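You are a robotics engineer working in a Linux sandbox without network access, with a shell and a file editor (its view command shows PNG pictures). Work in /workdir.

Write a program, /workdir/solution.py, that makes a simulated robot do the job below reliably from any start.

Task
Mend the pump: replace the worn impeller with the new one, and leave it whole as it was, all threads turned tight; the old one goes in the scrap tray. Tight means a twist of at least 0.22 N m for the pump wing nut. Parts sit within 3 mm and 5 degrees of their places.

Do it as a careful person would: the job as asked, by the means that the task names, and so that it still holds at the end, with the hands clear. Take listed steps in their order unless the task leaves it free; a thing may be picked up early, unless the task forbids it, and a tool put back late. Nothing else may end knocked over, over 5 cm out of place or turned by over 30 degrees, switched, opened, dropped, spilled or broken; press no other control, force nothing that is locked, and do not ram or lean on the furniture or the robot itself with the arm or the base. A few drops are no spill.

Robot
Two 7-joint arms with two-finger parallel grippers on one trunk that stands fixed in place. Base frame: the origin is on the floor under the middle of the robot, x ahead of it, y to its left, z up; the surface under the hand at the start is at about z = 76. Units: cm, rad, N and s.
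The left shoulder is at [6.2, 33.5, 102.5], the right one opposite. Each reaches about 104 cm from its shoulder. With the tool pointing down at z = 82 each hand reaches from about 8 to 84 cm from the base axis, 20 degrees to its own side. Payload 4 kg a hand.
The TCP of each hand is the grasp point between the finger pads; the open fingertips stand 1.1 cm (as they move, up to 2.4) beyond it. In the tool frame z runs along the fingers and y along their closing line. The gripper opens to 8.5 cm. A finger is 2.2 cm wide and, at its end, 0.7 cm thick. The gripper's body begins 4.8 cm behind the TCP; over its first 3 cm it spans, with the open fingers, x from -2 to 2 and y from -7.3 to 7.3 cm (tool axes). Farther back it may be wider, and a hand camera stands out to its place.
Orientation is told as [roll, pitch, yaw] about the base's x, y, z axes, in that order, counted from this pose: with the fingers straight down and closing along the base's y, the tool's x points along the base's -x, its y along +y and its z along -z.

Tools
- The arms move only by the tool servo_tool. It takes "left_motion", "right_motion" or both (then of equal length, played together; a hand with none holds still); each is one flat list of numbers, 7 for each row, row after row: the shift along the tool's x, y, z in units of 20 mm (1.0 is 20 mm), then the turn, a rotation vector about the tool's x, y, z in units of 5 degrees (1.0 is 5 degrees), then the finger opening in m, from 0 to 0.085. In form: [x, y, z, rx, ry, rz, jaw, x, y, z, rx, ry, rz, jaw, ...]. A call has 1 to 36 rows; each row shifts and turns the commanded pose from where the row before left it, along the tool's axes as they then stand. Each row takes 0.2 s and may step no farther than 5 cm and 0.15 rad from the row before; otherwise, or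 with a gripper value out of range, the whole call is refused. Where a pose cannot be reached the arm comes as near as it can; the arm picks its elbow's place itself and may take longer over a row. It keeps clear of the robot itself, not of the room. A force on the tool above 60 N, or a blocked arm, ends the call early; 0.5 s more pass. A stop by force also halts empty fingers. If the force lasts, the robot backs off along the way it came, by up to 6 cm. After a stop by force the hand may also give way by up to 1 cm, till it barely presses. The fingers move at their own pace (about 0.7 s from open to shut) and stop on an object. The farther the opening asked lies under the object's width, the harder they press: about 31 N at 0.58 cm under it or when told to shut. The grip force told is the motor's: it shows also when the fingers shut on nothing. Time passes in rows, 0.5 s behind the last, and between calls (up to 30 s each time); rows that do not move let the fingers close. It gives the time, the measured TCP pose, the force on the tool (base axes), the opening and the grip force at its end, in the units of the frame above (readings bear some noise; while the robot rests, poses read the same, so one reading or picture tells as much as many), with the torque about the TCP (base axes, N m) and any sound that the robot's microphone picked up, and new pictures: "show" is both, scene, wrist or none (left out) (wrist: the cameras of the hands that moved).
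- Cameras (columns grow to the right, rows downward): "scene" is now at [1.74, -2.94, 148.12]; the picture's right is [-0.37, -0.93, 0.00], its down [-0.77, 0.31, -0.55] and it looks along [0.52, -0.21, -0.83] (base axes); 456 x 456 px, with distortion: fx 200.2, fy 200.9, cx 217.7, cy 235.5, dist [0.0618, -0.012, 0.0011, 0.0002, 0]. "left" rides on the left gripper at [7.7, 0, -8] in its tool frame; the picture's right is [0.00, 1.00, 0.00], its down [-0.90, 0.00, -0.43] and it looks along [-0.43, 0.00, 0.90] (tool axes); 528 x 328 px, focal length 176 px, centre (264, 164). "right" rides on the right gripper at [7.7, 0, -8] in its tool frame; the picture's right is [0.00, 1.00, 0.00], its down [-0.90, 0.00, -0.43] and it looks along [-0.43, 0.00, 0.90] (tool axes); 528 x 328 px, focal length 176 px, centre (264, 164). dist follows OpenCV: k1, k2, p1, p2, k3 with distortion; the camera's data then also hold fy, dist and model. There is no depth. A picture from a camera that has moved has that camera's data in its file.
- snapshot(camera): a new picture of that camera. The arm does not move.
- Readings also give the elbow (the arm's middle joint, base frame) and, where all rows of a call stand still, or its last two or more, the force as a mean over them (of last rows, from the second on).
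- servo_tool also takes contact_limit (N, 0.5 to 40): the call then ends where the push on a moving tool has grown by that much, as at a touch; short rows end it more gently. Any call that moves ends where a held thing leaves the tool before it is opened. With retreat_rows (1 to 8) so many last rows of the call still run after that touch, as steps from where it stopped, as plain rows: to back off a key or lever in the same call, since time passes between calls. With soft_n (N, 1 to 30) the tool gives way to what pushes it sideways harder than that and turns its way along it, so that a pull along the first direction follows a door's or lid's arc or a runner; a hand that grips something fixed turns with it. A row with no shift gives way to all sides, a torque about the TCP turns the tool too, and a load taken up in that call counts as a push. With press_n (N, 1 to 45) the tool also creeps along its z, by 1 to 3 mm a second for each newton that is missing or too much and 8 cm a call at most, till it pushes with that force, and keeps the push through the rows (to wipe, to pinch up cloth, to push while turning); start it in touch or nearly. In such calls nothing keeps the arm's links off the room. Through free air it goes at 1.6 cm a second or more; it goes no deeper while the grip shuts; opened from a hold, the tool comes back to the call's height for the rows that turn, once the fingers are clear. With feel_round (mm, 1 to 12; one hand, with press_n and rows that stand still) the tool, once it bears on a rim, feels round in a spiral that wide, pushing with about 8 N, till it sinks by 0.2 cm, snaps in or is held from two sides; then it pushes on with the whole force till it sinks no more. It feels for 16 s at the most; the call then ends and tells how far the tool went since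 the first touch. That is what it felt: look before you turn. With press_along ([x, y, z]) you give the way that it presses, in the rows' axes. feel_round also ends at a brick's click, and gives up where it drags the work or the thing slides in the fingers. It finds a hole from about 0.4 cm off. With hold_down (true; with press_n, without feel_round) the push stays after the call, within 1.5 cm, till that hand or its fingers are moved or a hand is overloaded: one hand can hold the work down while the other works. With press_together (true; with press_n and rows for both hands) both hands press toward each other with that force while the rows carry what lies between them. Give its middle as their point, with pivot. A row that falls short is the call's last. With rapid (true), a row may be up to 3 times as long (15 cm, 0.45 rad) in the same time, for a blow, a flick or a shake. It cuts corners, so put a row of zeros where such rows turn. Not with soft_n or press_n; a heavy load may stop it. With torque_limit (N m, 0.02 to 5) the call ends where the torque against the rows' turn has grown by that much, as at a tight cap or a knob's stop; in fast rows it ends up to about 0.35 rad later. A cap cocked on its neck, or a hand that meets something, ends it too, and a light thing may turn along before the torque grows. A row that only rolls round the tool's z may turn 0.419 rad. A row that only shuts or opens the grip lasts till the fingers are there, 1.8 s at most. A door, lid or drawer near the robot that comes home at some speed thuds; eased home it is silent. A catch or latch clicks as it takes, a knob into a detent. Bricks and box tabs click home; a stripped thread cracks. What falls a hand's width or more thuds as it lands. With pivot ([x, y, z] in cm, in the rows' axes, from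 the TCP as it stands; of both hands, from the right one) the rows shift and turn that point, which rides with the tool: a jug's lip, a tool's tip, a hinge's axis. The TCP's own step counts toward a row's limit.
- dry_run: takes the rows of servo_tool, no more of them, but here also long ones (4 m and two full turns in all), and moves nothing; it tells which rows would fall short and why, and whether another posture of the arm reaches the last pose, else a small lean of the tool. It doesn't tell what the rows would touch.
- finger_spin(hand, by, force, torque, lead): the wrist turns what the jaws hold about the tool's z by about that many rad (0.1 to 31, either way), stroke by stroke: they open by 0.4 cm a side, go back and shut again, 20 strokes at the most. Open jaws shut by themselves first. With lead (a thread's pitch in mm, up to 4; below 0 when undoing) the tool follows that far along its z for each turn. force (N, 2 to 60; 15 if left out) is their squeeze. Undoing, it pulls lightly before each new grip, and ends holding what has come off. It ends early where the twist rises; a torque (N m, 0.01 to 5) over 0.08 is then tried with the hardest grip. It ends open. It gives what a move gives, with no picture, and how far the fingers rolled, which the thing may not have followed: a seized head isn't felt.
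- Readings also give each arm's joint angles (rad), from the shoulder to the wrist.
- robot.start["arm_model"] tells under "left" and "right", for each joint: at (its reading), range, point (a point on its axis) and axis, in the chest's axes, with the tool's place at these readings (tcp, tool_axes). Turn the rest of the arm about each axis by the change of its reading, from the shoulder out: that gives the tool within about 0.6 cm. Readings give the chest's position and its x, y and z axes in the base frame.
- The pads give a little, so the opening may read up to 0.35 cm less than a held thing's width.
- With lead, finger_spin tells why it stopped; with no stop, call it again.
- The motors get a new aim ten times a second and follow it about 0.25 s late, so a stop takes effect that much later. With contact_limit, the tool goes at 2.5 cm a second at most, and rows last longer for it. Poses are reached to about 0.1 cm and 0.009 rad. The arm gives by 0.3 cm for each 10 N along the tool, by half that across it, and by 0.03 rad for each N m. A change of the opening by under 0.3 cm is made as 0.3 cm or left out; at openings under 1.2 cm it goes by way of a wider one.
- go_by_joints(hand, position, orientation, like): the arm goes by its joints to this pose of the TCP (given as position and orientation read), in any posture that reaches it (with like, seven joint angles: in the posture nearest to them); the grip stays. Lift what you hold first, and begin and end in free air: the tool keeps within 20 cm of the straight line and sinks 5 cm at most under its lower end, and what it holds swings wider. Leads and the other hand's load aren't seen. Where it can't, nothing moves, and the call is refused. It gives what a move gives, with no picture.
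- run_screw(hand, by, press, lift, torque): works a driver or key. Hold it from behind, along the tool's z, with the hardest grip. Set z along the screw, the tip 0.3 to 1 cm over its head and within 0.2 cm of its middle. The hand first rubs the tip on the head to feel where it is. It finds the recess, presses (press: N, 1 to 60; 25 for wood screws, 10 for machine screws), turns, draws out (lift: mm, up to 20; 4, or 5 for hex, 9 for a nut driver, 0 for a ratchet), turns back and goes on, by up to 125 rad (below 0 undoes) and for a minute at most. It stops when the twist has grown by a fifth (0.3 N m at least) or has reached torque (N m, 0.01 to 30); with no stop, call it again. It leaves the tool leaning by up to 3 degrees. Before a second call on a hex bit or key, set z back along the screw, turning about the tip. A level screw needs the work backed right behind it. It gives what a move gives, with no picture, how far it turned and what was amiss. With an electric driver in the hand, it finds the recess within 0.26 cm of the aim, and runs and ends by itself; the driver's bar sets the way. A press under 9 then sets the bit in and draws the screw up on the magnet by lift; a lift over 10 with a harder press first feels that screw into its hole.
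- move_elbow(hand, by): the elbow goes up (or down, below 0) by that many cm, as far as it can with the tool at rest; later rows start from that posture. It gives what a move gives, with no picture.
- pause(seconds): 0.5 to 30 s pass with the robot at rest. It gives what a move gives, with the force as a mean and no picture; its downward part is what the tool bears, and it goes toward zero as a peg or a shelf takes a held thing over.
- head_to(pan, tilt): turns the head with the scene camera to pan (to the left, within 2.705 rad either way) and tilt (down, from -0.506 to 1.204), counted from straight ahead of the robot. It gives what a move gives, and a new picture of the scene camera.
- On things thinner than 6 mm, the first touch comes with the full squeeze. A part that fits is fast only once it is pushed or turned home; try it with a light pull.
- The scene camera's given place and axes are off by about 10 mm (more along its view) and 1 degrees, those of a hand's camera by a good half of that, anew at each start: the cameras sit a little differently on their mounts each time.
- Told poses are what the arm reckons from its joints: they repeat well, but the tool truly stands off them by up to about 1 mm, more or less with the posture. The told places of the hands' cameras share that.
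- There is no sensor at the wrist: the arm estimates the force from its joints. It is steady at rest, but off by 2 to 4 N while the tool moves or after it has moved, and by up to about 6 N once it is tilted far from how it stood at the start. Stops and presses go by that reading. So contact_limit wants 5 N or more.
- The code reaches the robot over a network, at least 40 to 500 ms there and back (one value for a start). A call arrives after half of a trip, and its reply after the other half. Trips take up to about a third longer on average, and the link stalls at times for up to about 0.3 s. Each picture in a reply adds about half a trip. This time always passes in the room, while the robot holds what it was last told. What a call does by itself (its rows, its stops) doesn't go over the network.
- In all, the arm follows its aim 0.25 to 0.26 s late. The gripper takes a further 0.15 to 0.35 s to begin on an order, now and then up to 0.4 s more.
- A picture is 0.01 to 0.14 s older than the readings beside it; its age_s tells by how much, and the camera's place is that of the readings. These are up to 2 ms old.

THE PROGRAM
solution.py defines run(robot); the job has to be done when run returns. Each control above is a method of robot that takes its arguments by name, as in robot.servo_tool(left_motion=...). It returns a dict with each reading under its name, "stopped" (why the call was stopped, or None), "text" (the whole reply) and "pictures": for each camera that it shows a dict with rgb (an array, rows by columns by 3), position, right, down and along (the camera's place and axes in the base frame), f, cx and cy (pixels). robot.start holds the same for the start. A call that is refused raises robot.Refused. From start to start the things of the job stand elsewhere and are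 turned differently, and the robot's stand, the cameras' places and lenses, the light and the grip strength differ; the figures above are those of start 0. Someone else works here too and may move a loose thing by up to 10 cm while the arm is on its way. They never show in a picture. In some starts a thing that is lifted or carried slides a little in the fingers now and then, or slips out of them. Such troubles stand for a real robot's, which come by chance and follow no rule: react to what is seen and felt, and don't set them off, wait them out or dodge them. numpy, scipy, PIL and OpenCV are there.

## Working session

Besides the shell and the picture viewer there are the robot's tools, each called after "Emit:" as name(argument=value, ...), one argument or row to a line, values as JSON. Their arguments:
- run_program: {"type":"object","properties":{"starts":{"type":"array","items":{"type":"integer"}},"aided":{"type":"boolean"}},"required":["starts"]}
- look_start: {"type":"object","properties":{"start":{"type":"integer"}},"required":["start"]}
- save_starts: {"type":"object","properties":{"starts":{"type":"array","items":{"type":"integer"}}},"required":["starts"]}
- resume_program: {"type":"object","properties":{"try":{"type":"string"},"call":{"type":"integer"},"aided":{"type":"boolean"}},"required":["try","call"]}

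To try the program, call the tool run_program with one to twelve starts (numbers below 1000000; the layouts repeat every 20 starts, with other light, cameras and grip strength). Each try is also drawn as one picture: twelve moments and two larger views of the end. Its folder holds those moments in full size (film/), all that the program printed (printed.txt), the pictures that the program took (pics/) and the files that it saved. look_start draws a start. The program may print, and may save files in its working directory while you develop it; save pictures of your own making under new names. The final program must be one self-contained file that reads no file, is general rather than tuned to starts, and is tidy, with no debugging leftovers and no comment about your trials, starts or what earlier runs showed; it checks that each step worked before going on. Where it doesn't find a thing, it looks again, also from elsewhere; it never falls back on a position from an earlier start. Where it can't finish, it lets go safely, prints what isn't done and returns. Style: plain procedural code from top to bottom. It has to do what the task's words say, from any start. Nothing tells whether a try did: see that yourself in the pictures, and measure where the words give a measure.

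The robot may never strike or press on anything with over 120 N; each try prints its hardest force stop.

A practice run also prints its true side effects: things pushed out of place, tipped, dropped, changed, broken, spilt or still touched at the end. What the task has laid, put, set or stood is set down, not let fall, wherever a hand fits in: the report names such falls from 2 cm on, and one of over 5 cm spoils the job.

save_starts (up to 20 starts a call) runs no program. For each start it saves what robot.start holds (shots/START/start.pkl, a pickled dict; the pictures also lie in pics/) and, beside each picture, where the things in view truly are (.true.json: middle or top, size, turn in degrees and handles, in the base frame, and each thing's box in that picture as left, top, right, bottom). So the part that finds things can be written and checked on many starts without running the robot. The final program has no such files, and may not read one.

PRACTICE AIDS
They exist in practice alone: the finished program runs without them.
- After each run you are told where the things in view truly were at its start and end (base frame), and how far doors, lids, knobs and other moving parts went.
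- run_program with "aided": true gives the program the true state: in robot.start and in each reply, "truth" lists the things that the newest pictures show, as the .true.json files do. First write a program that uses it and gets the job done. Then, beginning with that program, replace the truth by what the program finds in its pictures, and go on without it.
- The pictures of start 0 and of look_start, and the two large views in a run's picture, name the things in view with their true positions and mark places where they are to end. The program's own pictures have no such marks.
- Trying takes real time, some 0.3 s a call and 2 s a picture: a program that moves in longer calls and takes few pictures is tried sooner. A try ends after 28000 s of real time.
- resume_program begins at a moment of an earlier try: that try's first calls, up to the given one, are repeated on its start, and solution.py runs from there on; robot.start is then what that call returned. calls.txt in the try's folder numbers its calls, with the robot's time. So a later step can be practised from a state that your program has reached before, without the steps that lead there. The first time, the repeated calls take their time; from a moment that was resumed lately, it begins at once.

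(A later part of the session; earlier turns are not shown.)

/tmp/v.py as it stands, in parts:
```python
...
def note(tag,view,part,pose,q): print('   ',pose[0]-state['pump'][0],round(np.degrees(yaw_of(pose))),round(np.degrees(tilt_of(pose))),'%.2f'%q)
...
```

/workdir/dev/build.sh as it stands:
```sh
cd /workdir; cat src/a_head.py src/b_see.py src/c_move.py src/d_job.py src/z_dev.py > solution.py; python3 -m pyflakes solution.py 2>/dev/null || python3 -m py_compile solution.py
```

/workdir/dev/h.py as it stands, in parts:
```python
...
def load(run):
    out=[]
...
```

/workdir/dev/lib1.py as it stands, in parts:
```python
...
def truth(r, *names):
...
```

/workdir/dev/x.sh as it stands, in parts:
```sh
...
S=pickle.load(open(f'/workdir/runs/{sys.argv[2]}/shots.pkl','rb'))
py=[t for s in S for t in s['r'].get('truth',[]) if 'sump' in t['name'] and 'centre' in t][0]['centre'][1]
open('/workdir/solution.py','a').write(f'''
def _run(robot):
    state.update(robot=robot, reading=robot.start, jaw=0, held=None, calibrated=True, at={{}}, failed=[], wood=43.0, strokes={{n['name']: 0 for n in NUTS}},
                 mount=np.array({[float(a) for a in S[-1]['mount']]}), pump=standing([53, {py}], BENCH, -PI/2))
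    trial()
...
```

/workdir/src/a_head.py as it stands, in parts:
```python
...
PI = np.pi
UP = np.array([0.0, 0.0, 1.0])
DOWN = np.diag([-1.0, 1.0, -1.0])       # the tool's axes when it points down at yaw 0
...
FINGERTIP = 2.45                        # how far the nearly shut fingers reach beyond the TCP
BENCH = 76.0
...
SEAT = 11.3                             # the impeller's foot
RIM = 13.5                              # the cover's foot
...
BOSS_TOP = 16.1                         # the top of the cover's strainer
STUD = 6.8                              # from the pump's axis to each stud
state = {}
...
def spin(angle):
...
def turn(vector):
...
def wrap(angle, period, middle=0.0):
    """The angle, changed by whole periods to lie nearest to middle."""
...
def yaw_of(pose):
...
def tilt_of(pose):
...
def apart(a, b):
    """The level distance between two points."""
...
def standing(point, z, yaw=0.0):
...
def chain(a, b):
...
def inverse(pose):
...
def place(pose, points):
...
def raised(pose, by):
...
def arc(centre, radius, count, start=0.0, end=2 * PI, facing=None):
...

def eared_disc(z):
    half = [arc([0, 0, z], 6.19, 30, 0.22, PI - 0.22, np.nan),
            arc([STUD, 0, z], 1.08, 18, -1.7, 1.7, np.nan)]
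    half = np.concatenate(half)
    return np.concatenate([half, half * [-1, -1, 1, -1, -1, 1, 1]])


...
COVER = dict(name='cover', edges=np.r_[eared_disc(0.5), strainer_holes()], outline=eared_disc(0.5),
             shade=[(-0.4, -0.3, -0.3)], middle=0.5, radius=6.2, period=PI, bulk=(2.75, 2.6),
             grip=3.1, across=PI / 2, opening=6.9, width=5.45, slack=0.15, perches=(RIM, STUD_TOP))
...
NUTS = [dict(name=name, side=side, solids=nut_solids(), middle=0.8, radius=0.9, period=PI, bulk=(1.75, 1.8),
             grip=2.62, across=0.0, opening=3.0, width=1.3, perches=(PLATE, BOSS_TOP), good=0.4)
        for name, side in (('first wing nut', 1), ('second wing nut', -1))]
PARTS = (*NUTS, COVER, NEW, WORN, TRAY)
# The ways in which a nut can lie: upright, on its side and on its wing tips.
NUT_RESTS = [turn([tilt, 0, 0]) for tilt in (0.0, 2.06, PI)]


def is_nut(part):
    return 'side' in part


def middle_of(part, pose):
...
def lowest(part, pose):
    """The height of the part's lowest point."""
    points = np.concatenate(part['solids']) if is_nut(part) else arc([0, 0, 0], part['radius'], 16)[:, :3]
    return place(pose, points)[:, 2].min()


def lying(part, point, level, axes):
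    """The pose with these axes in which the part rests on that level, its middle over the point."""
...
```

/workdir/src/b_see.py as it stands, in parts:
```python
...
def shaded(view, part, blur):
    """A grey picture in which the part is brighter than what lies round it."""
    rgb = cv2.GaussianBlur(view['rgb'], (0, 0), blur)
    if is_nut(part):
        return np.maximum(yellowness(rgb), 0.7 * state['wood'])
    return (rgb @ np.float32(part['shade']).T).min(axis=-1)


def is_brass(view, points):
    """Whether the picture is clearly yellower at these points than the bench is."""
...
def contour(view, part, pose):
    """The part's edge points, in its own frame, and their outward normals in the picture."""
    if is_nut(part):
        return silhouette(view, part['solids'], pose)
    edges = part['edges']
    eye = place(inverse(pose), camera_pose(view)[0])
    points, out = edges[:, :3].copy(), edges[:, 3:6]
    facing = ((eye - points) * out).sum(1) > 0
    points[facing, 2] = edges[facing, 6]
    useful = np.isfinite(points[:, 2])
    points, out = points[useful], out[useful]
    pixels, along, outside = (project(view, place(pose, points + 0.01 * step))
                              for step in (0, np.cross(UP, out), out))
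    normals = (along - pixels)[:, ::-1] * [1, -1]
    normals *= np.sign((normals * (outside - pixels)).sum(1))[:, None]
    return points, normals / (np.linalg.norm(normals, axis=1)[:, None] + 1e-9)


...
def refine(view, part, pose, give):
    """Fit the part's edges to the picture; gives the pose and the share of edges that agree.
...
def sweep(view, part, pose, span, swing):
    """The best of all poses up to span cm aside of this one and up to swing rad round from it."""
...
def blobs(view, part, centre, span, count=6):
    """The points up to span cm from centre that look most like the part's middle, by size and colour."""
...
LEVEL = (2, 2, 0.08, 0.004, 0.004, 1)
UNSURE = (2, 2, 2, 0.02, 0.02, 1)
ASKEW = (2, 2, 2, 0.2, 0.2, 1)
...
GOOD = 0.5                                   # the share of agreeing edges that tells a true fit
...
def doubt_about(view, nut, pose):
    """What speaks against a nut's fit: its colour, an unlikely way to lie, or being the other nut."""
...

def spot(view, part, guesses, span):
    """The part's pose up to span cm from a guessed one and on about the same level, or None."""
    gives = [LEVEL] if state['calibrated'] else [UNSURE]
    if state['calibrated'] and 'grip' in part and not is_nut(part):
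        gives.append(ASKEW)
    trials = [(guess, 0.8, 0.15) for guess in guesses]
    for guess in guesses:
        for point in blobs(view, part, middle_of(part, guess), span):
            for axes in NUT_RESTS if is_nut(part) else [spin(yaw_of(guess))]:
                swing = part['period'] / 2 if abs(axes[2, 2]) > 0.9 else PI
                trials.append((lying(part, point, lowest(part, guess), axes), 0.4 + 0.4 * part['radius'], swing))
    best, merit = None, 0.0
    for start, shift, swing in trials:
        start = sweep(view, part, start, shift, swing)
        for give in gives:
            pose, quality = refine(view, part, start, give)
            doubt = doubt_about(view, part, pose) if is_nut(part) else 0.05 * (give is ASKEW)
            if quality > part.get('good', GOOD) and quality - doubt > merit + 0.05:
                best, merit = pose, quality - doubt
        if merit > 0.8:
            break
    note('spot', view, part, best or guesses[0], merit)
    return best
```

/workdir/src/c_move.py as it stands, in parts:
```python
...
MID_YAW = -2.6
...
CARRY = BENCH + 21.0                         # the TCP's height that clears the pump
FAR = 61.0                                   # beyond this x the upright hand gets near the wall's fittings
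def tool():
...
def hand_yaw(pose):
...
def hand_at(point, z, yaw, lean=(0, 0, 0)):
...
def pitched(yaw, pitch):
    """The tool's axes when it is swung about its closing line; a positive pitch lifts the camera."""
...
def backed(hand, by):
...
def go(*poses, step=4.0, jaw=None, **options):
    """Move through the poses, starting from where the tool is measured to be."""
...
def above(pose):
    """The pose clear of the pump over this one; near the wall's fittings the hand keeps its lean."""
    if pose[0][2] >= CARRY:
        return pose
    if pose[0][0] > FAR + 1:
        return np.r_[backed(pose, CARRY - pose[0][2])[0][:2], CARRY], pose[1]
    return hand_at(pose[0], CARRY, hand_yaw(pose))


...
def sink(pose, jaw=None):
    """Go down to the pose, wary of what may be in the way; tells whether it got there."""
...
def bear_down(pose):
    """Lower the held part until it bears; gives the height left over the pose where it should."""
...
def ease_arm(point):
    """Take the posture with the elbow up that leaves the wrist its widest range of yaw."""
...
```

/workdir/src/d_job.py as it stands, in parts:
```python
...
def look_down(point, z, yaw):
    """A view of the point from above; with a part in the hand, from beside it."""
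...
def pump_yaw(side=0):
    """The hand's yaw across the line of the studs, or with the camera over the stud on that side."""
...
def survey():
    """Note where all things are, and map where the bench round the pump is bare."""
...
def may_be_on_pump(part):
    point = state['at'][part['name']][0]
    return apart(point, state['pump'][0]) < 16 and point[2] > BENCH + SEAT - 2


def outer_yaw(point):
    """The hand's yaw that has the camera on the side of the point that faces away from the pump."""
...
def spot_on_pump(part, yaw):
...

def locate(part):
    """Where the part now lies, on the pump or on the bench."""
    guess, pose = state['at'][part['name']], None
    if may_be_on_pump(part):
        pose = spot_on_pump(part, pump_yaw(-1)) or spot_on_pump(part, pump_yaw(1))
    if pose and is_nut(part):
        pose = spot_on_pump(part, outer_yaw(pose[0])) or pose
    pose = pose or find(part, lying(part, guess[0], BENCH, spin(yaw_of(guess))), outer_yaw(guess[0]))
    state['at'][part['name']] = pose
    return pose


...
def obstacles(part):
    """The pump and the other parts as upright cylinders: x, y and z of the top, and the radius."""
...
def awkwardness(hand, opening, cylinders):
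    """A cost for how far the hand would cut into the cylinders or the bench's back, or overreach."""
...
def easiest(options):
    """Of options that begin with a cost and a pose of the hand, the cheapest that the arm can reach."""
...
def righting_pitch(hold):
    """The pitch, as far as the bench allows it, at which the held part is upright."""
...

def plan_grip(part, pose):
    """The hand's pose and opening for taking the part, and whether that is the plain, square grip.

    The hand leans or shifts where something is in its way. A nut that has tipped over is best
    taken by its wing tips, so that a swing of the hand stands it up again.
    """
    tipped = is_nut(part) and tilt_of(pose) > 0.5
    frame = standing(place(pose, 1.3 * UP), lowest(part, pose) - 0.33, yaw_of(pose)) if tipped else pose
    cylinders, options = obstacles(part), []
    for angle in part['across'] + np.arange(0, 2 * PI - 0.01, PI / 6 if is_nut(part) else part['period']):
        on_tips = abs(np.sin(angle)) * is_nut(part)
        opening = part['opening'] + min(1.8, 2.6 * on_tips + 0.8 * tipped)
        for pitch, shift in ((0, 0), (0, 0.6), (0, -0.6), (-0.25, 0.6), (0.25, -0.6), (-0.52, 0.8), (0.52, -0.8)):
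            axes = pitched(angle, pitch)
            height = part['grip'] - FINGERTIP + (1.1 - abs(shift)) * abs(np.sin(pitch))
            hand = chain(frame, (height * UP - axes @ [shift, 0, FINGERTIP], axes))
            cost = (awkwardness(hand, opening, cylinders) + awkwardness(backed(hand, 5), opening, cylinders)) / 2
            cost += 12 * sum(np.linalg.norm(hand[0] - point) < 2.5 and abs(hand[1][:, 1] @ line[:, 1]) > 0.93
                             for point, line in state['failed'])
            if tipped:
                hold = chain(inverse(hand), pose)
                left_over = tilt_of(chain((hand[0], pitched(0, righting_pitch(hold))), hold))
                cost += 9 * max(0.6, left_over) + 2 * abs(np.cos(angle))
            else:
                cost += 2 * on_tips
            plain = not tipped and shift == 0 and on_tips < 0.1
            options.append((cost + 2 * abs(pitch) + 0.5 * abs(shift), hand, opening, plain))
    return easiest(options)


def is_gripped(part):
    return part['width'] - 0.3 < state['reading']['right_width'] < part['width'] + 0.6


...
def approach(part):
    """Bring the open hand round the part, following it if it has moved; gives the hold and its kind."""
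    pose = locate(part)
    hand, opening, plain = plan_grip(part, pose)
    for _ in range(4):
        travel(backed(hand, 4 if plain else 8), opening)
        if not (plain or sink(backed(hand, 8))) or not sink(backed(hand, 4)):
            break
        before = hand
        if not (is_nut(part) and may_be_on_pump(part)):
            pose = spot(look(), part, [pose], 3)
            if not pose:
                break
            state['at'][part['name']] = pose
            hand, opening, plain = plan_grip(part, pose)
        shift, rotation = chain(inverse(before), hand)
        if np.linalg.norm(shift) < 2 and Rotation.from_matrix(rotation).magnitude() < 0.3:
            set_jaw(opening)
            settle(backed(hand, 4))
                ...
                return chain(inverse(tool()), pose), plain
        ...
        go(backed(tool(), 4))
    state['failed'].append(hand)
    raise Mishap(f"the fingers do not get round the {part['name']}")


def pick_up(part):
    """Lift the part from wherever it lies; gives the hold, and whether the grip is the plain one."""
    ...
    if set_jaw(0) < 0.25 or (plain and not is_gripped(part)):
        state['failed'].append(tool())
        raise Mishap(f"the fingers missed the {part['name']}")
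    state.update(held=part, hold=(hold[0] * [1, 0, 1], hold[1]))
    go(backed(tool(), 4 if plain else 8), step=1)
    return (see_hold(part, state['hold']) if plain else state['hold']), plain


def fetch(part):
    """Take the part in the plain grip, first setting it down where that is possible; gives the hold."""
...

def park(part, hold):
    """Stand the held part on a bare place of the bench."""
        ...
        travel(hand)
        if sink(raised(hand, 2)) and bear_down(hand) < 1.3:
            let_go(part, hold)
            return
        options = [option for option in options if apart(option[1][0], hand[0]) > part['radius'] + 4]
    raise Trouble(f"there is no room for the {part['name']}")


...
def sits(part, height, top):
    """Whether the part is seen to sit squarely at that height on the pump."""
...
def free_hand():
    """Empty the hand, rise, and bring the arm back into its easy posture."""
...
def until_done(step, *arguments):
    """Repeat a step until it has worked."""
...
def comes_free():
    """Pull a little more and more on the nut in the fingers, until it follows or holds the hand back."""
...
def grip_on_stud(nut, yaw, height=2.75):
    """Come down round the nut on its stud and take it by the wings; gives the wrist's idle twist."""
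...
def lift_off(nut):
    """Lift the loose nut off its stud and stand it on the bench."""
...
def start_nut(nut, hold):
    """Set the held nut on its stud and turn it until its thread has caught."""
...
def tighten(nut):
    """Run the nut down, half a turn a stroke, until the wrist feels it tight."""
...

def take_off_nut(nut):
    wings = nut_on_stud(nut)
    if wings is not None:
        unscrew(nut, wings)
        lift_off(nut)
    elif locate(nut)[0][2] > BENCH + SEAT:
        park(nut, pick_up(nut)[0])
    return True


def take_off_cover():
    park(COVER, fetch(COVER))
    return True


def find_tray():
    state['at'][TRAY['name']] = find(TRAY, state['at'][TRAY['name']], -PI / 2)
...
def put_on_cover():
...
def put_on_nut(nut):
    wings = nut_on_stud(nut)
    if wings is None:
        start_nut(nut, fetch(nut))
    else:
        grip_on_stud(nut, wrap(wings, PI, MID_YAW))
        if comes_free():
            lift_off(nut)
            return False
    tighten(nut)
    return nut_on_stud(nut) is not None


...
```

View /workdir/dev/a.png

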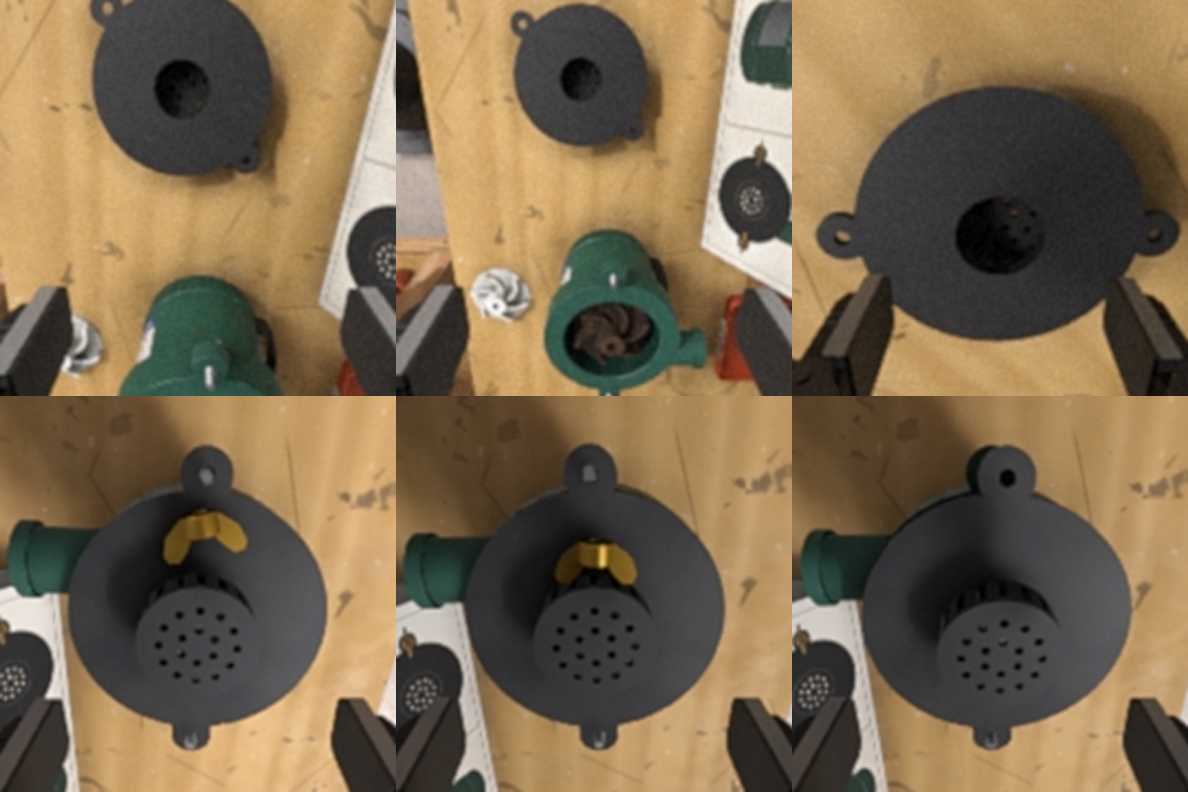

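```bash
cd /workdir
for s in 6 12 15 18 2 7 13; do echo == $s; grep -E 'MISHAP|TRUTH|seat .* [1-9] |start [1-9]|open ' runs/024_start$s/log.txt | cut -c1-130 | sed 's/stopped in row/row/; s/(right hand)//; s/the held thing left the tool; the comma/SLIP/; s/MISHAP //'; done; grep -v '^      c' runs/024_start4/log.txt | awk '$1>=905 && $1<=1006' | cut -c1-100; awk '/^986 TRUTH/,/^1006 MISHAP/' runs/024_start4/log.txt | tail -4 | cut -c1-150
```

```text
== 6
216 take_off_nut FORCED first wing nut at [ 0.2 -7.4 21. ] [53.75, -31.13, 97.0] 2.81
232 TRUTH [([0.0, 6.8, 14.9], -90.0, 0), ([0.0, -6.8, 15.5], -70.0, 0)]
248 take_off_nut FORCED first wing nut at [  1.8 -10.7  21. ] [55.67, -35.17, 96.97] 2.81
266 TRUTH [([0.0, 6.9, 14.9], -90.0, 0), ([1.7, -9.8, 0.9], -30.0, 0)]
556 scrap_worn_impeller FORCED worn impeller at [  7.6 -18.   21. ] [64.07, -41.6, 96.99] 3.72
573 TRUTH [([2.7, -17.8, 1.6], 53.0, 4)]
671 put_in_new_impeller FORCED new impeller at [-1.2 -6.6 21. ] [52.35, -25.91, 96.93] 3.72
685 TRUTH [([-11.7, -15.1, 1.4], -119.0, 0)]
836 put_on_nut the fingers do not get round the first wing nut [54.85, -32.83, 80.13] 4.29
1116   open 11 0.45 0.01
1342   open 11 0.39 -0.16
== 12
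198 take_off_nut FORCED first wing nut at [-0.  -6.8 21. ] [51.81, -25.22, 97.02] 2.8
214 TRUTH [([-0.0, 6.8, 14.9], -90.0, 0), ([-14.5, -1.3, 0.9], -90.0, 0)]
537 put_in_new_impeller FORCED new impeller at [ -3.2 -14.4  21. ] [51.38, -24.7, 96.98] 3.71
549 TRUTH []
591 put_in_new_impeller row 8 : SLIP [59.9, -36.1, 86.06] 0.0
960   open 11 0.51 0.04
1013 put_on_nut FORCED second wing nut at [-0.8 10.1 21. ] [52.57, -8.38, 97.03] 2.8
1021 TRUTH []
1110 put_on_nut FORCED second wing nut at [ 6.6 12.9 17.4] [59.19, -4.3, 96.96] 5.04
1125 TRUTH []
1154 put_on_nut the fingers do not get round the second wing nut [56.6, -6.26, 82.48] 2.97
1180 put_on_nut the fingers do not get round the second wing nut [56.68, -6.12, 81.68] 4.3
1425   open 11 0.66 0.0
== 15
220 take_off_nut FORCED first wing nut at [-1.  -7.7 21. ] [51.03, -26.08, 96.9] 2.81
237 TRUTH [([0.2, 6.8, 14.9], -90.0, 0), ([-17.9, 8.2, 0.9], 158.0, 0)]
435 take_off_nut FORCED second wing nut at [-1.2 12.3 21. ] [51.57, -3.9, 96.99] 2.81
446 TRUTH [([-1.0, 11.7, 0.9], -129.0, 0), ([-18.0, 8.1, 0.9], 158.0, 0)]
549 scrap_worn_impeller FORCED worn impeller at [ 0. -0. 21.] [53.82, -18.89, 97.03] 3.71
563 TRUTH [([0.0, -0.1, 12.7], -94.0, 0)]
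641 put_in_new_impeller the fingers do not get round the new impeller [54.8, -33.57, 84.24] 3.67
685 put_in_new_impeller FORCED new impeller at [ -0.3 -11.4  21. ] [52.98, -21.19, 96.95] 3.71
698 TRUTH [([0.7, -13.9, 1.4], 95.0, 0)]
868 put_on_nut FORCED first wing nut at [-11.1   2.4  21. ] [43.57, -16.38, 97.05] 2.81
884 TRUTH [([-1.1, 11.7, 0.9], -129.0, 0), ([-12.0, 3.1, 0.9], -153.0, 0)]
935 put_on_nut row 7 : SLIP [41.66, -12.67, 96.97] 0.0
1163   open 11 0.53 0.02
1222 put_on_nut FORCED second wing nut at [-1.2 16.  16.1] [51.91, -1.59, 91.09] 2.81
1241 TRUTH [([10.3, 14.8, 1.5], -9.0, 154), ([-0.0, -6.9, 14.9], 115.0, 0)]
1307 put_on_nut row 22 : the held thing left the tool; the comm [56.41, -2.07, 97.0] 0.0
1368 put_on_nut row 15 : the held thing left the tool; the comm [56.13, -0.01, 89.81] 0.0
1639   open 11 0.49 -0.08
== 18
433 take_off_nut row 19 : the held thing left the tool; the comm [50.96, -1.53, 87.89] 0.0
541 scrap_worn_impeller FORCED worn impeller at [ 1.2 -3.2 21. ] [55.08, -22.87, 97.02] 3.73
553 TRUTH []
948   open 11 0.47 0.0
1008 put_on_nut FORCED second wing nut at [-1.2 11.9 21. ] [52.02, -6.65, 96.93] 2.85
1019 TRUTH [([1.0, 11.4, 0.6], -95.0, 118), ([0.1, -6.8, 14.9], -53.0, 0)]
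1111 put_on_nut row 10 : the held thing left the tool; the comm [53.86, -7.12, 97.08] 0.0
1404   open 11 0.6 -0.02
== 2
553 put_in_new_impeller FORCED new impeller at [-9.9 -7.  15. ] [43.02, -34.61, 97.02] 3.71
566 TRUTH [([-8.2, -6.8, 1.4], 57.0, 0)]
945   open 11 0.35 -0.09
1166   open 11 0.7 0.01
== 7
207 take_off_nut FORCED first wing nut at [-2.4 -9.4 21. ] [49.85, -27.89, 97.02] 2.81
225 TRUTH [([-0.1, 6.8, 14.9], -90.0, 0), ([-2.3, -9.4, 0.9], -99.0, 0)]
399 take_off_nut FORCED second wing nut at [ 2.6 13.2 21. ] [56.13, -3.09, 96.99] 2.81
411 TRUTH [([2.6, 13.0, 0.9], -150.0, 0), ([-2.2, -9.4, 0.9], -99.0, 0)]
563 put_in_new_impeller FORCED new impeller at [-0.1  0.  16.3] [53.02, -17.44, 91.95] 3.72
593 TRUTH [([-10.5, -15.5, 1.4], 0.0, 0)]
721 put_on_nut the fingers do not get round the first wing nut [50.95, -27.39, 80.77] 3.0
759 put_on_nut the fingers do not get round the first wing nut [50.97, -27.36, 80.76] 3.04
865 put_on_nut the fingers do not get round the first wing nut [45.22, -32.03, 82.66] 3.0
975 put_on_nut the fingers do not get round the first wing nut [43.97, -31.93, 86.59] 4.33
1349   open 11 0.24 -0.07
1356   open 12 0.43 -0.19
1405 put_on_nut FORCED second wing nut at [ 2.6 13.  21. ] [55.38, -5.3, 96.98] 2.81
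1416 TRUTH [([2.0, 12.8, 0.9], -146.0, 0), ([-0.1, -6.8, 14.9], 116.0, 0)]
1614   open 11 0.49 -0.09
== 13
461 scrap_worn_impeller FORCED worn impeller at [ 1.1 -1.8 21. ] [54.88, -20.43, 97.05] 3.72
471 TRUTH [([1.1, -1.2, 14.8], -74.0, 2)]
552 put_in_new_impeller FORCED new impeller at [-3.2 -6.3 21. ] [52.98, -17.41, 96.99] 3.72
567 TRUTH [([-14.0, -13.6, 1.4], 5.0, 0)]
685 seat cover 1 0.05
770 start 1 -0.01 [-0.14 -0.    2.64]
787 put_on_nut FORCED first wing nut at [-6.7 -1.5 21.8] [44.22, -17.33, 98.03] 2.83
803 TRUTH [([-1.9, 16.0, 0.9], 180.0, 0), ([-9.7, -6.7, 0.7], -139.0, 90)]
905 put_on_nut FORCED first wing nut at [ -7.9 -13.1  17.4] [45.37, -30.27, 96.97] 2.81
921 TRUTH [([-1.9, 16.1, 0.9], 180.0, 0), ([-7.7, -13.1, 0.9], -10.0, 0)]
1130   open 11 0.61 0.05
1344   open 11 0.62 0.03
911    spot #42 cover [ 52.94 -17.66  89.46] -90.8 0.0 q0.84
914    spot #43 second wing nut [51.04 -1.62 75.99] -0.8 0.0 q0.68
927    spot #44 second wing nut [51.04 -1.62 75.99] -0.8 0.0 q0.00
927 MISHAP put_on_nut the fingers do not get round the second wing nut [51.05, -1.65, 82.58] 3.0
941    spot #45 cover [ 52.97 -17.66  89.46] -90.9 0.0 q0.88
944    spot #46 second wing nut [57.2  -9.36 75.99] 3.3 0.0 q0.53
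957    spot #47 second wing nut [57.18 -9.42 76.  ] 7.7 0.3 q0.69
973 MISHAP put_on_nut FORCED second wing nut at [ 5.7  9.5 14.1] [58.61, -8.14, 97.0] 2.93
986 TRUTH [([8.3, 4.8, 0.7], -38.0, 90), ([-0.2, -6.7, 14.9], -81.0, 0)]
986    spot #48 cover [ 52.93 -17.68  89.46] -91.0 0.0 q0.86
988    spot #49 second wing nut [ 52.93 -17.68  90.  ] -91.0 0.0 q0.00
996    spot #50 second wing nut [ 52.93 -17.68  90.  ] -91.0 0.0 q0.00
1003    spot #51 second wing nut [ 60.77 -13.63  76.99] 141.6 118.0 q0.89
1006 MISHAP put_on_nut a pose was out of reach [63.53, -9.03, 96.91] 4.8
      c418 t1003 [58.63, -8.14, 97.96] [-0.002, -0.003, -2.11] F[1 1 0] T0.06 w8.52 q[ 0.3 -0.3  0.5]  
1003    spot #51 second wing nut [ 60.77 -13.63  76.99] 141.6 118.0 q0.89
      c420 t1006 [63.53, -9.03, 96.91] [-0.004, -0.25, -2.234] F[1 1 0] T-0.09 w4.8 q[0.4 0.1 0.5]  
1006 MISHAP put_on_nut a pose was out of reach [63.53, -9.03, 96.91] 4.8
```

```bash
cd /workdir; for f in runs/018_*/log.txt; do grep -v '^      c' $f | grep -A3 'FORCED cover' | grep -E 'FORCED|TRUTH|spot.*cover' | head -3 | cut -c1-125 | sed 's/MISHAP //; s/FORCED cover at//' | tr '\n' '|'; echo " <${f:9:7}"; done; awk '/held #14/,/^411 MISHAP/' runs/024_start11/log.txt | cut -c1-130; python3 - <<'E'
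import cv2, numpy as np, glob
ims=[]
for s in (1,8,19):
    import pickle
    S=pickle.load(open(f'runs/018_start{s}/shots.pkl','rb'))
    L=[l for l in open(f'runs/018_start{s}/log.txt') if not l.startswith('      c')]
    i=[k for k,l in enumerate(L) if 'FORCED cover' in l][0]
    k=int([l for l in L[i:] if '#' in l][0].split('#')[1].split()[0])
    ims.append(cv2.resize(S[k]['pic']['rgb'][0:260,134:394],None,fx=1.5,fy=1.5,interpolation=cv2.INTER_CUBIC))
cv2.imwrite('dev/a.png',np.concatenate(ims,1)[...,::-1])
E
```

```text
450 take_off_cover  [-1.  10.7 21. ] [51.48, 0.24, 97.03] 6.96|462 TRUTH [([-0.2, 7.3, 12.9], -128.0, 71)]|462    spot #22 cover [51.46  0.27 76.  ] 0.0 0.0 q0.00| <start1/
 <start12
440 take_off_cover  [-1.5 21.8 21. ] [50.94, 6.54, 97.05] 6.96|455 TRUTH [([-3.5, 21.5, 1.5], -100.0, 2)]|455    spot #28 cover [49.38 -1.18 76.03] 79.5 0.1 q0.82| <start14
 <start15
399 take_off_cover  [-0.3  3.5 21. ] [52.07, -7.08, 96.96] 6.96|410 TRUTH [([-0.0, -0.0, 14.8], -89.0, 0)]|410    spot #24 cover [ 52.97 -17.69  89.56] -89.7 0.1 q0.96| <start16
 <start18
771 put_on_cover  [-7.   7.3 23.2] [44.48, -22.42, 99.96] 6.97|784 TRUTH [([-5.9, 7.9, 6.0], -126.0, 66)]|784    spot #49 cover [ 53.04 -22.63  89.5 ] -91.1 0.0 q0.00| <start19
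438 take_off_cover  [-0.3  7.  21. ] [52.51, -13.54, 96.99] 6.99|451 TRUTH [([-0.2, 3.4, 15.8], -91.0, 5)]|451    spot #20 cover [ 52.86 -24.12  90.49] -90.8 5.2 q0.82| <start2/
441 take_off_cover  [-2.1 22.6  8.6] [50.91, 4.98, 83.56] 6.96|458 TRUTH [([-1.7, 22.6, 1.3], -86.0, 0)]|458    spot #23 cover [51.33  4.89 75.94] -86.2 0.0 q0.75| <start4/
 <start6/
378 take_off_cover  [-1.  10.7 21. ] [51.44, 0.33, 97.04] 6.95|391 TRUTH [([0.1, 7.2, 12.9], -156.0, 81)]|391    spot #15 cover [51.43  0.33 76.  ] 0.0 0.0 q0.00| <start8/
 <start9/
409    held #14 cover [ 52.94 -17.58  93.51] -90.4 0.1 q0.93
      c186 t411 [51.71, -0.69, 97.05] [0.004, -0.002, 3.138] F[ 2 -2  0] T-0.07 w0.0 q[ 0.6 -0.1 -0.7] stopped in row 6 (right han
411 MISHAP take_off_cover stopped in row 6 (right hand): the held thing left the tool; the comma [51.71, -0.69, 97.05] 0.0
```

View /workdir/dev/a.png

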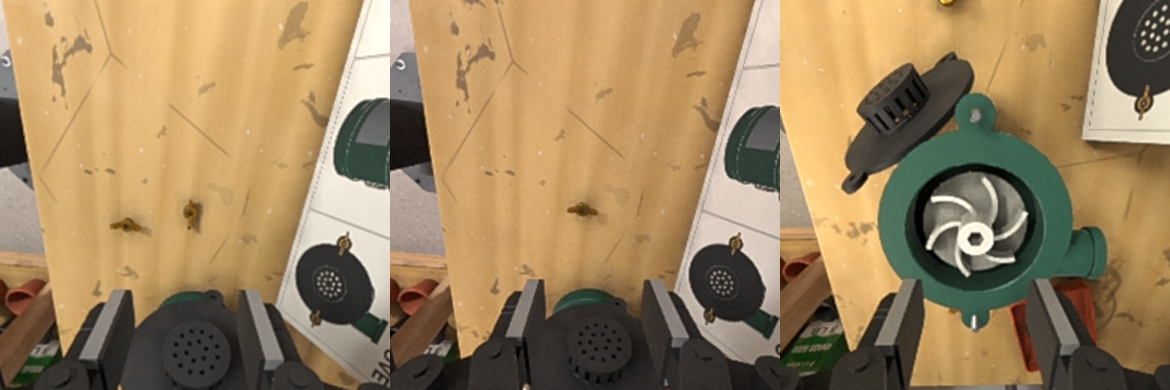

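```bash
cd /workdir; mkdir -p dev/old024 && cp src/*.py dev/old024/
python3 - <<'E'
def sub(fn,a,b):
    s=open(fn).read(); assert s.count(a)==1,(fn,a,s.count(a)); open(fn,'w').write(s.replace(a,b))
A,B,C,D=('src/%s.py'%n for n in ('a_head','b_see','c_move','d_job'))
sub(A,'''def eared_disc(z):
    half = [arc([0, 0, z], 6.19, 30, 0.22, PI - 0.22, np.nan),
            arc([STUD, 0, z], 1.08, 18, -1.7, 1.7, np.nan)]''','''def eared_disc(z, facing=np.nan):
    half = [arc([0, 0, z], 6.19, 30, 0.22, PI - 0.22, facing),
            arc([STUD, 0, z], 1.08, 18, -1.7, 1.7, facing)]''')
sub(A,'''NUT_RESTS = [turn([tilt, 0, 0]) for tilt in (0.0, 2.06, PI)]
''','''NUT_RESTS = [turn([tilt, 0, 0]) for tilt in (0.0, 2.06, PI)]

# The cover's edges when it leans steeply and when it lies upside down, and the tilts from which on it does.
LEANING_EDGES, LEANING = arc([0, 0, 0.5], 6.19, 72, facing=0.0), 0.6
UPTURNED_EDGES, UPTURNED = eared_disc(0.0, 0.5), 2.2
COVER_HULL = np.r_[eared_disc(0.0), arc([0, 0, 2.6], 2.7, 12)][:, :3]
''')
sub(A,'''    points = np.concatenate(part['solids']) if is_nut(part) else arc([0, 0, 0], part['radius'], 16)[:, :3]
    return place(pose, points)[:, 2].min()
''','''    if is_nut(part):
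        points = np.concatenate(part['solids'])
    else:
        points = COVER_HULL if part is COVER else arc([0, 0, 0], part['radius'], 16)[:, :3]
    return place(pose, points)[:, 2].min()
''')
sub(B,'''    edges = part['edges']
    eye = place''','''    edges = part['edges']
    if 'outline' in part and tilt_of(pose) > LEANING:
        edges = UPTURNED_EDGES if tilt_of(pose) > UPTURNED else LEANING_EDGES
    eye = place''')
s=open(B).read()
i=s.index('def spot(view')
s=s[:i]+'''def is_possible(part, pose):
    """Whether a part other than a nut can lie like this."""
    if tilt_of(pose) < LEANING:
        return True
    return part is COVER and lowest(part, pose) > BENCH - 1 and apart(pose[0], state['pump'][0]) > 5


def rests(part, guess):
    """The axes with which the part may lie on the guess's level."""
    if is_nut(part):
        return NUT_RESTS
    upturned = [turn([PI, 0, 0])] if part is COVER and lowest(part, guess) < BENCH + 1 else []
    return [spin(yaw_of(guess))] + upturned


def spot(view, part, guesses, span):
    """The part's pose up to span cm from a guessed one and on about the same level, or None."""
    gives = [LEVEL] if state['calibrated'] else [UNSURE]
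    if state['calibrated'] and 'grip' in part and not is_nut(part):
        gives.append(ASKEW)
    trials = [(guess, 0.8 if span else 2.0, 0.15) for guess in guesses]
    for guess in guesses if span else []:
        for point in blobs(view, part, middle_of(part, guess), span):
            for axes in rests(part, guess):
                swing = part['period'] / 2 if abs(axes[2, 2]) > 0.9 else PI
                trials.append((lying(part, point, lowest(part, guess), axes), 0.4 + 0.4 * part['radius'], swing))
    best, merit = None, 0.0
    for start, shift, swing in trials:
        start = sweep(view, part, start, shift, swing)
        for give in gives:
            pose, quality = refine(view, part, start, give)
            if is_nut(part):
                doubt = doubt_about(view, part, pose)
            else:
                doubt = 0.05 * (give is ASKEW) if is_possible(part, pose) else np.inf
            if quality > part.get('good', GOOD) and quality - doubt > merit + 0.05:
                best, merit = pose, quality - doubt
        if merit > 0.8:
            break
    note('spot', view, part, best or guesses[0], merit)
    return best
'''
open(B,'w').write(s)
sub(C,'''    if pose[0][2] >= CARRY:
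        return pose
    if pose[0][0] > FAR + 1:
        return np.r_[backed(pose, CARRY - pose[0][2])[0][:2], CARRY], pose[1]
    return hand_at(pose[0], CARRY, hand_yaw(pose))
''','''    z = CARRY
    if state['held']:
        z = max(z, BENCH + BOSS_TOP + 0.5 - lowest(state['held'], chain((np.zeros(3), DOWN), state['hold'])))
    if pose[0][2] >= z:
        return pose
    if pose[0][0] > FAR + 1:
        return np.r_[backed(pose, z - pose[0][2])[0][:2], z], pose[1]
    return hand_at(pose[0], z, hand_yaw(pose))
''')
sub(D,"    return apart(point, state['pump'][0]) < 16 and point[2] > BENCH + SEAT - 2","    return apart(point, state['pump'][0]) < 16 + 1.5 * part['radius'] and point[2] > BENCH + SEAT - 2")
sub(D,'''def locate(part):''','''def spot_leaning_cover(near):
    """The cover's pose where it leans on the pump or hangs on a stud, its strainer outward."""
    def tipped(angle, distance, height, tilt):
        return chain(state['pump'], chain((np.zeros(3), spin(angle)), ([distance, 0, height], turn([0, tilt, 0]))))

    for side in sorted(PI / 2 * np.arange(4), key=lambda side: apart(tipped(side, 9, 0, 0)[0], near)):
        guesses = [tipped(side + more, 9.3, 5.8, 1.15) for more in (0, 0.33, -0.33, 0.66, -0.66)]
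        guesses += [tipped(side, 6.8, 12.8, tilt) for tilt in (1.3, 1.0)]
        point = tipped(side, 10, 0, 0)[0]
        pose = spot(look_down(point, CARRY + 3, outer_yaw(point)), COVER, guesses, 0)
        if pose and tilt_of(pose) > LEANING:
            return pose
    return None


def locate(part):''')
sub(D,'''        pose = spot_on_pump(part, pump_yaw(-1)) or spot_on_pump(part, pump_yaw(1))
''','''        pose = spot_on_pump(part, pump_yaw(-1)) or spot_on_pump(part, pump_yaw(1))
    if part is COVER and not pose and apart(guess[0], state['pump'][0]) < (26 if guess[0][2] > BENCH + 2 else 13):
        pose = spot_leaning_cover(guess[0])
''')
s=open(D).read()
i,j=s.index('def plan_grip('),s.index('def is_gripped(')
s=s[:i]+'''def ear_grips(pose):
    """The grips on an upturned cover, like those of body_grips: by an ear, leaning away from it."""
    for side in (0, PI):
        axes = pitched(yaw_of(pose) + side + PI, -0.6)
        yield 0, (place(pose, spin(side) @ [STUD, 0, 0.25]) - axes @ [-0.65, 0, FINGERTIP - 1], axes), 3.8, False


def body_grips(part, pose):
    """The grips on a part: their cost, the hand's pose and opening, and whether the grip is the plain one.

    A nut that has tipped over is best taken by its wing tips, so that a swing of the hand stands it up again.
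    """
    tipped, frame = tilt_of(pose) > 0.5, pose
    if tipped and is_nut(part):
        frame = standing(place(pose, 1.3 * UP), lowest(part, pose) - 0.33, yaw_of(pose))
    for angle in part['across'] + np.arange(0, 2 * PI - 0.01, PI / 6 if tipped or is_nut(part) else part['period']):
        on_tips = abs(np.sin(angle)) * is_nut(part)
        opening = part['opening'] + min(1.8, 2.6 * on_tips + 0.8 * tipped)
        for pitch, shift in ((0, 0), (0, 0.6), (0, -0.6), (-0.25, 0.6), (0.25, -0.6), (-0.52, 0.8), (0.52, -0.8)):
            axes = pitched(angle, pitch)
            height = part['grip'] - FINGERTIP + (1.1 - abs(shift)) * abs(np.sin(pitch))
            hand = chain(frame, (height * UP - axes @ [shift, 0, FINGERTIP], axes))
            cost = 2 * np.arccos(min(1, -hand[1][2, 2])) + 0.5 * abs(shift)
            if tipped and is_nut(part):
                hold = chain(inverse(hand), pose)
                left_over = tilt_of(chain((hand[0], pitched(0, righting_pitch(hold))), hold))
                cost += 9 * max(0.6, left_over) + 2 * abs(np.cos(angle))
            else:
                cost += 2 * on_tips
            yield cost, hand, opening, not tipped and shift == 0 and on_tips < 0.1


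def plan_grip(part, pose, failed):
    """The best grip on the part, leaning or shifted where something is in the way, and unlike the failed ones."""
    cylinders, options = obstacles(part), []
    upturned = part is COVER and tilt_of(pose) > UPTURNED
    for cost, hand, opening, plain in ear_grips(pose) if upturned else body_grips(part, pose):
        cost += (awkwardness(hand, opening, cylinders) + awkwardness(backed(hand, 5), opening, cylinders)) / 2
        cost += 12 * sum(np.linalg.norm(hand[0] - point) < 2.5 and abs(hand[1][:, 1] @ axes[:, 1]) > 0.93
                         for point, axes in failed)
        options.append((cost, hand, opening, plain))
    return easiest(options)


'''+s[j:]
open(D,'w').write(s)
sub(D,'''    pose = locate(part)
    hand, opening, plain = plan_grip(part, pose)
    for _ in range(4):
''','''    pose, failed = locate(part), list(state['tried'])
    hand, opening, plain = plan_grip(part, pose, failed)
    for _ in range(4):
        state['tried'].append(hand)
''')
sub(D,'''            hand, opening, plain = plan_grip(part, pose)
''','''            hand, opening, plain = plan_grip(part, pose, failed)
''')
sub(D,'''    state['failed'].append(hand)
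''','')
sub(D,'''        state['failed'].append(tool())
''','')
sub(D,'''    state.update(held=part, hold=(hold[0] * [1, 0, 1], hold[1]))
    go(backed(tool(), 4 if plain else 8), step=1)
''','''    state.update(held=part, hold=(hold[0] * [1, 0, 1], hold[1]), tried=[])
    withdrawn = raised if apart(tool()[0], state['pump'][0]) < 8 else backed
    go(withdrawn(tool(), 4 if plain else 8), step=1)
''')
sub(D,"failed=[]","tried=[]")
sub(D,'''def park(part, hold):''','''def lay_over(hold):
    """Lower the cover, which stands on its far ear, backwards onto the bench like a page that is turned."""
    hand = tool()
    ears = place(chain(hand, hold), np.array([[STUD, 0, 0], [-STUD, 0, 0]]))
    reach = np.diff(ears[ears[:, 2].argsort()], axis=0)[0] * 1.07
    go(*[(hand[0] + turn(angle * hand[1][:, 1] * -1) @ reach - reach, hand[1]) for angle in (0.25, 0.5, 0.75, 1.0)], step=1)


def park(part, hold):''')
sub(D,'''        if sink(raised(hand, 2)) and bear_down(hand) < 1.3:
''','''        if sink(raised(hand, 2)) and bear_down(hand) < 1.3:
            if part is COVER and tilt_of(chain(hand, hold)) > 1:
                lay_over(hold)
''')
sub(D,'''    if wings is None:
        start_nut(nut, fetch(nut))
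    else:
        grip_on_stud(nut, wrap(wings, PI, MID_YAW))
        if comes_free():
            lift_off(nut)
            return False
    tighten(nut)
''','''    if wings is not None:
        grip_on_stud(nut, wrap(wings, PI, MID_YAW))
        if comes_free():
            lift_off(nut)
            return False
    elif clear_off_pump(nut):
        return False
    elif not sits(COVER, RIM, COVER):
        put_on_cover()
        return False
    else:
        start_nut(nut, fetch(nut))
    tighten(nut)
''')
sub(D,'''    elif locate(nut)[0][2] > BENCH + SEAT:
        park(nut, pick_up(nut)[0])
    return True
''','''    else:
        clear_off_pump(nut)
    return True
''')
sub(D,'''def take_off_nut(nut):''','''def clear_off_pump(nut):
    """Move the nut to the bench if it has fallen onto the pump; tells whether it had."""
    if may_be_on_pump(nut) and locate(nut)[0][2] > BENCH + SEAT:
        park(nut, pick_up(nut)[0])
        return True
    return False


def take_off_nut(nut):''')
E
sed -i "s/failed=\[\]/tried=[]/" dev/x.sh
cat > dev/x4.py <<'E'
def trial():
    r = state['reading']; state.update(jaw=r['right_width'])
    for p in PARTS: state['at'][p['name']] = standing([53, 60], BENCH)
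    state['at'][COVER['name']] = standing(tool()[0], tool()[0][2])
    go(raised(tool(), 8), jaw=8.5); ease_arm(state['pump'][0] + [-5, -5, 28])
    keep = state['at'][COVER['name']]
    survey(); state['at'][COVER['name']] = keep
    for n, xy in zip(NUTS, NUTS_AT): state['at'][n['name']] = standing(xy, BENCH)
    until_done(lambda: (park(COVER, fetch(COVER)), True)[1])
    free_hand(); print(locate(COVER)[0], truth('cover'))
E
for s in 1 8 19; do grep -B1 'FORCED cover' runs/018_start$s/log.txt | head -1 | cut -c1-60; python3 - <<E
import pickle
S=pickle.load(open('runs/018_start$s/shots.pkl','rb'))
print([[t['centre'] for t in s['r'].get('truth',[]) if 'nut' in t['name'] and 'centre' in t] for s in S][-8:][::3])
E
done; grep -E 'at \[|t2[0-9][0-9] .* w3.0 |t3[0-9][0-9] .* w3.0 ' runs/024_start11/log.txt | cut -c1-60 | head
```

```text
      c162 t450 [51.48, 0.24, 97.03] [-0.003, 0.003, -3.133]
[[[44.4, -4.0, 76.9], [51.4, -1.9, 76.9]], [[44.4, -4.0, 76.9], [51.4, -1.9, 76.9]], [[44.4, -4.0, 76.9], [51.4, -1.9, 76.9]]]
      c135 t378 [51.44, 0.33, 97.04] [-0.002, -0.004, 3.131]
[[[50.9, -1.5, 76.9], [51.0, -33.5, 76.9]], [[50.9, -1.5, 76.9], [51.0, -33.5, 76.9]], [[50.9, -1.5, 76.9], [51.0, -33.5, 76.9]]]
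      c315 t771 [44.48, -22.42, 99.96] [-0.004, 0.007, 3.128
[[[51.2, -38.6, 76.9], [51.0, -6.5, 76.9]], [[51.2, -38.6, 76.9], [51.0, -6.5, 76.9]], [[51.2, -38.6, 76.9], [51.0, -6.5, 76.9]]]
      c92 t213 [50.99, -33.56, 78.46] [-0.002, 0.0, 3.138] F
      c93 t214 [50.96, -33.57, 82.49] [-0.002, 0.002, 3.136]
      c94 t215 [51.02, -33.5, 88.53] [-0.002, 0.002, 3.138] 
      c95 t216 [50.98, -33.56, 96.92] [-0.002, 0.0, 3.138] F
      c96 t222 [47.98, -22.54, 104.02] [-0.003, 0.002, -1.57
      c163 t380 [50.99, -1.42, 78.41] [0.002, 0.0, -3.14] F[
      c164 t381 [51.0, -1.42, 82.49] [0.002, 0.002, -3.14] F
      c165 t382 [50.95, -1.46, 88.41] [0.002, 0.002, -3.138]
      c166 t383 [51.1, -1.48, 97.03] [-0.006, -0.005, 3.135]
      c167 t388 [48.01, -22.53, 104.01] [0.0, 0.002, -1.571]
```

```bash
cd /workdir; sed -i 's/turn(angle \* hand\[1\]\[:, 1\] \* -1)/turn(angle * hand[1][:, 1])/' src/d_job.py
python3 - <<'E'
s=open('dev/x.sh').read()
s=s.replace("py=[t for s in S for t in s['r'].get('truth',[]) if 'sump' in t['name'] and 'centre' in t][0]['centre'][1]","py=round([n for n in pickle.load(open(f'/workdir/runs/{sys.argv[2]}/notes.pkl','rb')) if n['tag']=='cal'][-1]['pose'][0][1]*2)/2")
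open('dev/x.sh','w').write(s)
E
bash dev/x.sh dev/x4.py 024_start11; echo "NUTS_AT = [(51, -33.5), (51, -1.5)]" >> solution.py; grep -n "pump=standing(\[53" solution.py | cut -c1-200
```

```text
1400:                 mount=np.array([-0.17319476442033746, 0.5108066144462545, -0.7020753994972834, -0.0001535460578680595, -0.0053367605554675845, -0.005740790125060498]), pump=standing([53, -17.5],
```

Emit:
resume_program(
  try="024_start11",
  call=186,
  aided=true,
)

```text
start 11: the program ran to its end; ended at 612 s after 92 calls; force stops 0; side effects: none; picture: runs/025_start11/film.png
truly, at the start (base frame, cm): new impeller middle [39.6, -21.7, 77.4], turned -60.0 degrees; strainer cover middle [53.0, -17.5, 90.8], turned -90.0 degrees; pump wing nut middle [53.0, -10.7, 90.9], turned -90.0 degrees; pump wing nut middle [53.0, -24.3, 90.9], turned -90.0 degrees; scrap tray top [73.3, -27.8, 76.4], turned -90.0 degrees; spare sump pump middle [54.3, -17.5, 83.4], turned -90.0 degrees; labels drawer middle [75.6, 9.2, 123.9], slid to 0.0 (shut 0.0, open 11.2); pump leaflet middle [73.6, 6.5, 89.3], turned -90.0 degrees; zinnia drawer middle [75.6, 9.2, 130.1], slid to 0.0 (shut 0.0, open 11.2); sunflower drawer middle [75.6, 19.7, 123.9], slid to 0.0 (shut 0.0, open 11.2); can press ram middle [78.8, -25.0, 121.1], slid to -0.0 (shut 0.0, open 13.0); seed tin middle [73.3, 10.6, 135.8], turned -87.0 degrees; seed tin middle [73.3, 21.1, 129.6], turned -88.0 degrees; dill drawer middle [75.6, 9.2, 136.3], slid to -0.0 (shut 0.0, open 11.2); aster drawer middle [75.6, 19.7, 130.1], slid to -0.0 (shut 0.0, open 11.2); seed tin middle [73.3, 21.1, 135.8], turned -91.0 degrees
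truly, at the end (base frame, cm): new impeller middle [39.6, -21.7, 77.4], turned -60.0 degrees; strainer cover middle [44.1, -41.4, 77.3], turned -87.0 degrees; pump wing nut middle [49.6, -1.5, 76.9], turned 176.0 degrees; pump wing nut middle [51.0, -33.6, 76.9], turned 179.0 degrees; worn impeller middle [53.0, -17.5, 88.7], turned -90.0 degrees; scrap tray top [73.3, -27.8, 76.4], turned -90.0 degrees; spare sump pump middle [54.3, -17.5, 83.4], turned -90.0 degrees; seed tin middle [73.3, 42.1, 123.4], turned -92.0 degrees; seed tin middle [73.3, 31.6, 123.4], turned -91.0 degrees; scrap tray middle [73.3, -27.8, 77.1], turned -90.0 degrees; poppy drawer middle [75.6, 40.8, 123.9], slid to -0.0 (shut 0.0, open 11.2); seed tin middle [73.3, 31.6, 129.6], turned -92.0 degrees; marigold drawer middle [75.6, 30.3, 123.9], slid to 0.0 (shut 0.0, open 11.2); oily rag middle [58.0, 43.9, 76.7], its own corners [[45.7, 55.1, 76.5], [45.9, 34.3, 76.3], [69.6, 32.0, 76.3], [70.2, 55.7, 76.5]], 85% lying open; seed tin middle [73.3, 21.1, 123.4], turned -87.0 degrees; chard drawer middle [75.6, 40.8, 130.1], slid to 0.0 (shut 0.0, open 11.2)
truly, parts that move: labels drawer slides from 0 (shut) to 112 (open) mm: 0 at the start, 0 to 0 on the way, 0 at the end; zinnia drawer slides from 0 (shut) to 112 (open) mm: 0 at the start, 0 to 0 on the way, 0 at the end; sunflower drawer slides from 0 (shut) to 112 (open) mm: 0 at the start, 0 to 0 on the way, 0 at the end; can press ram slides from 0 (shut) to 130 (open) mm: -0 at the start, -0 to -0 on the way, -0 at the end; dill drawer slides from 0 (shut) to 112 (open) mm: -0 at the start, -0 to -0 on the way, -0 at the end; aster drawer slides from 0 (shut) to 112 (open) mm: -0 at the start, -0 to -0 on the way, -0 at the end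; poppy drawer slides from 0 (shut) to 112 (open) mm: -0 at the start, -0 to -0 on the way, -0 at the end; marigold drawer slides from 0 (shut) to 112 (open) mm: 0 at the start, 0 to 0 on the way, 0 at the end
[ 44.07 -41.44  75.94] [([44.1, -41.4, 77.3], -87.0, 0)]
```

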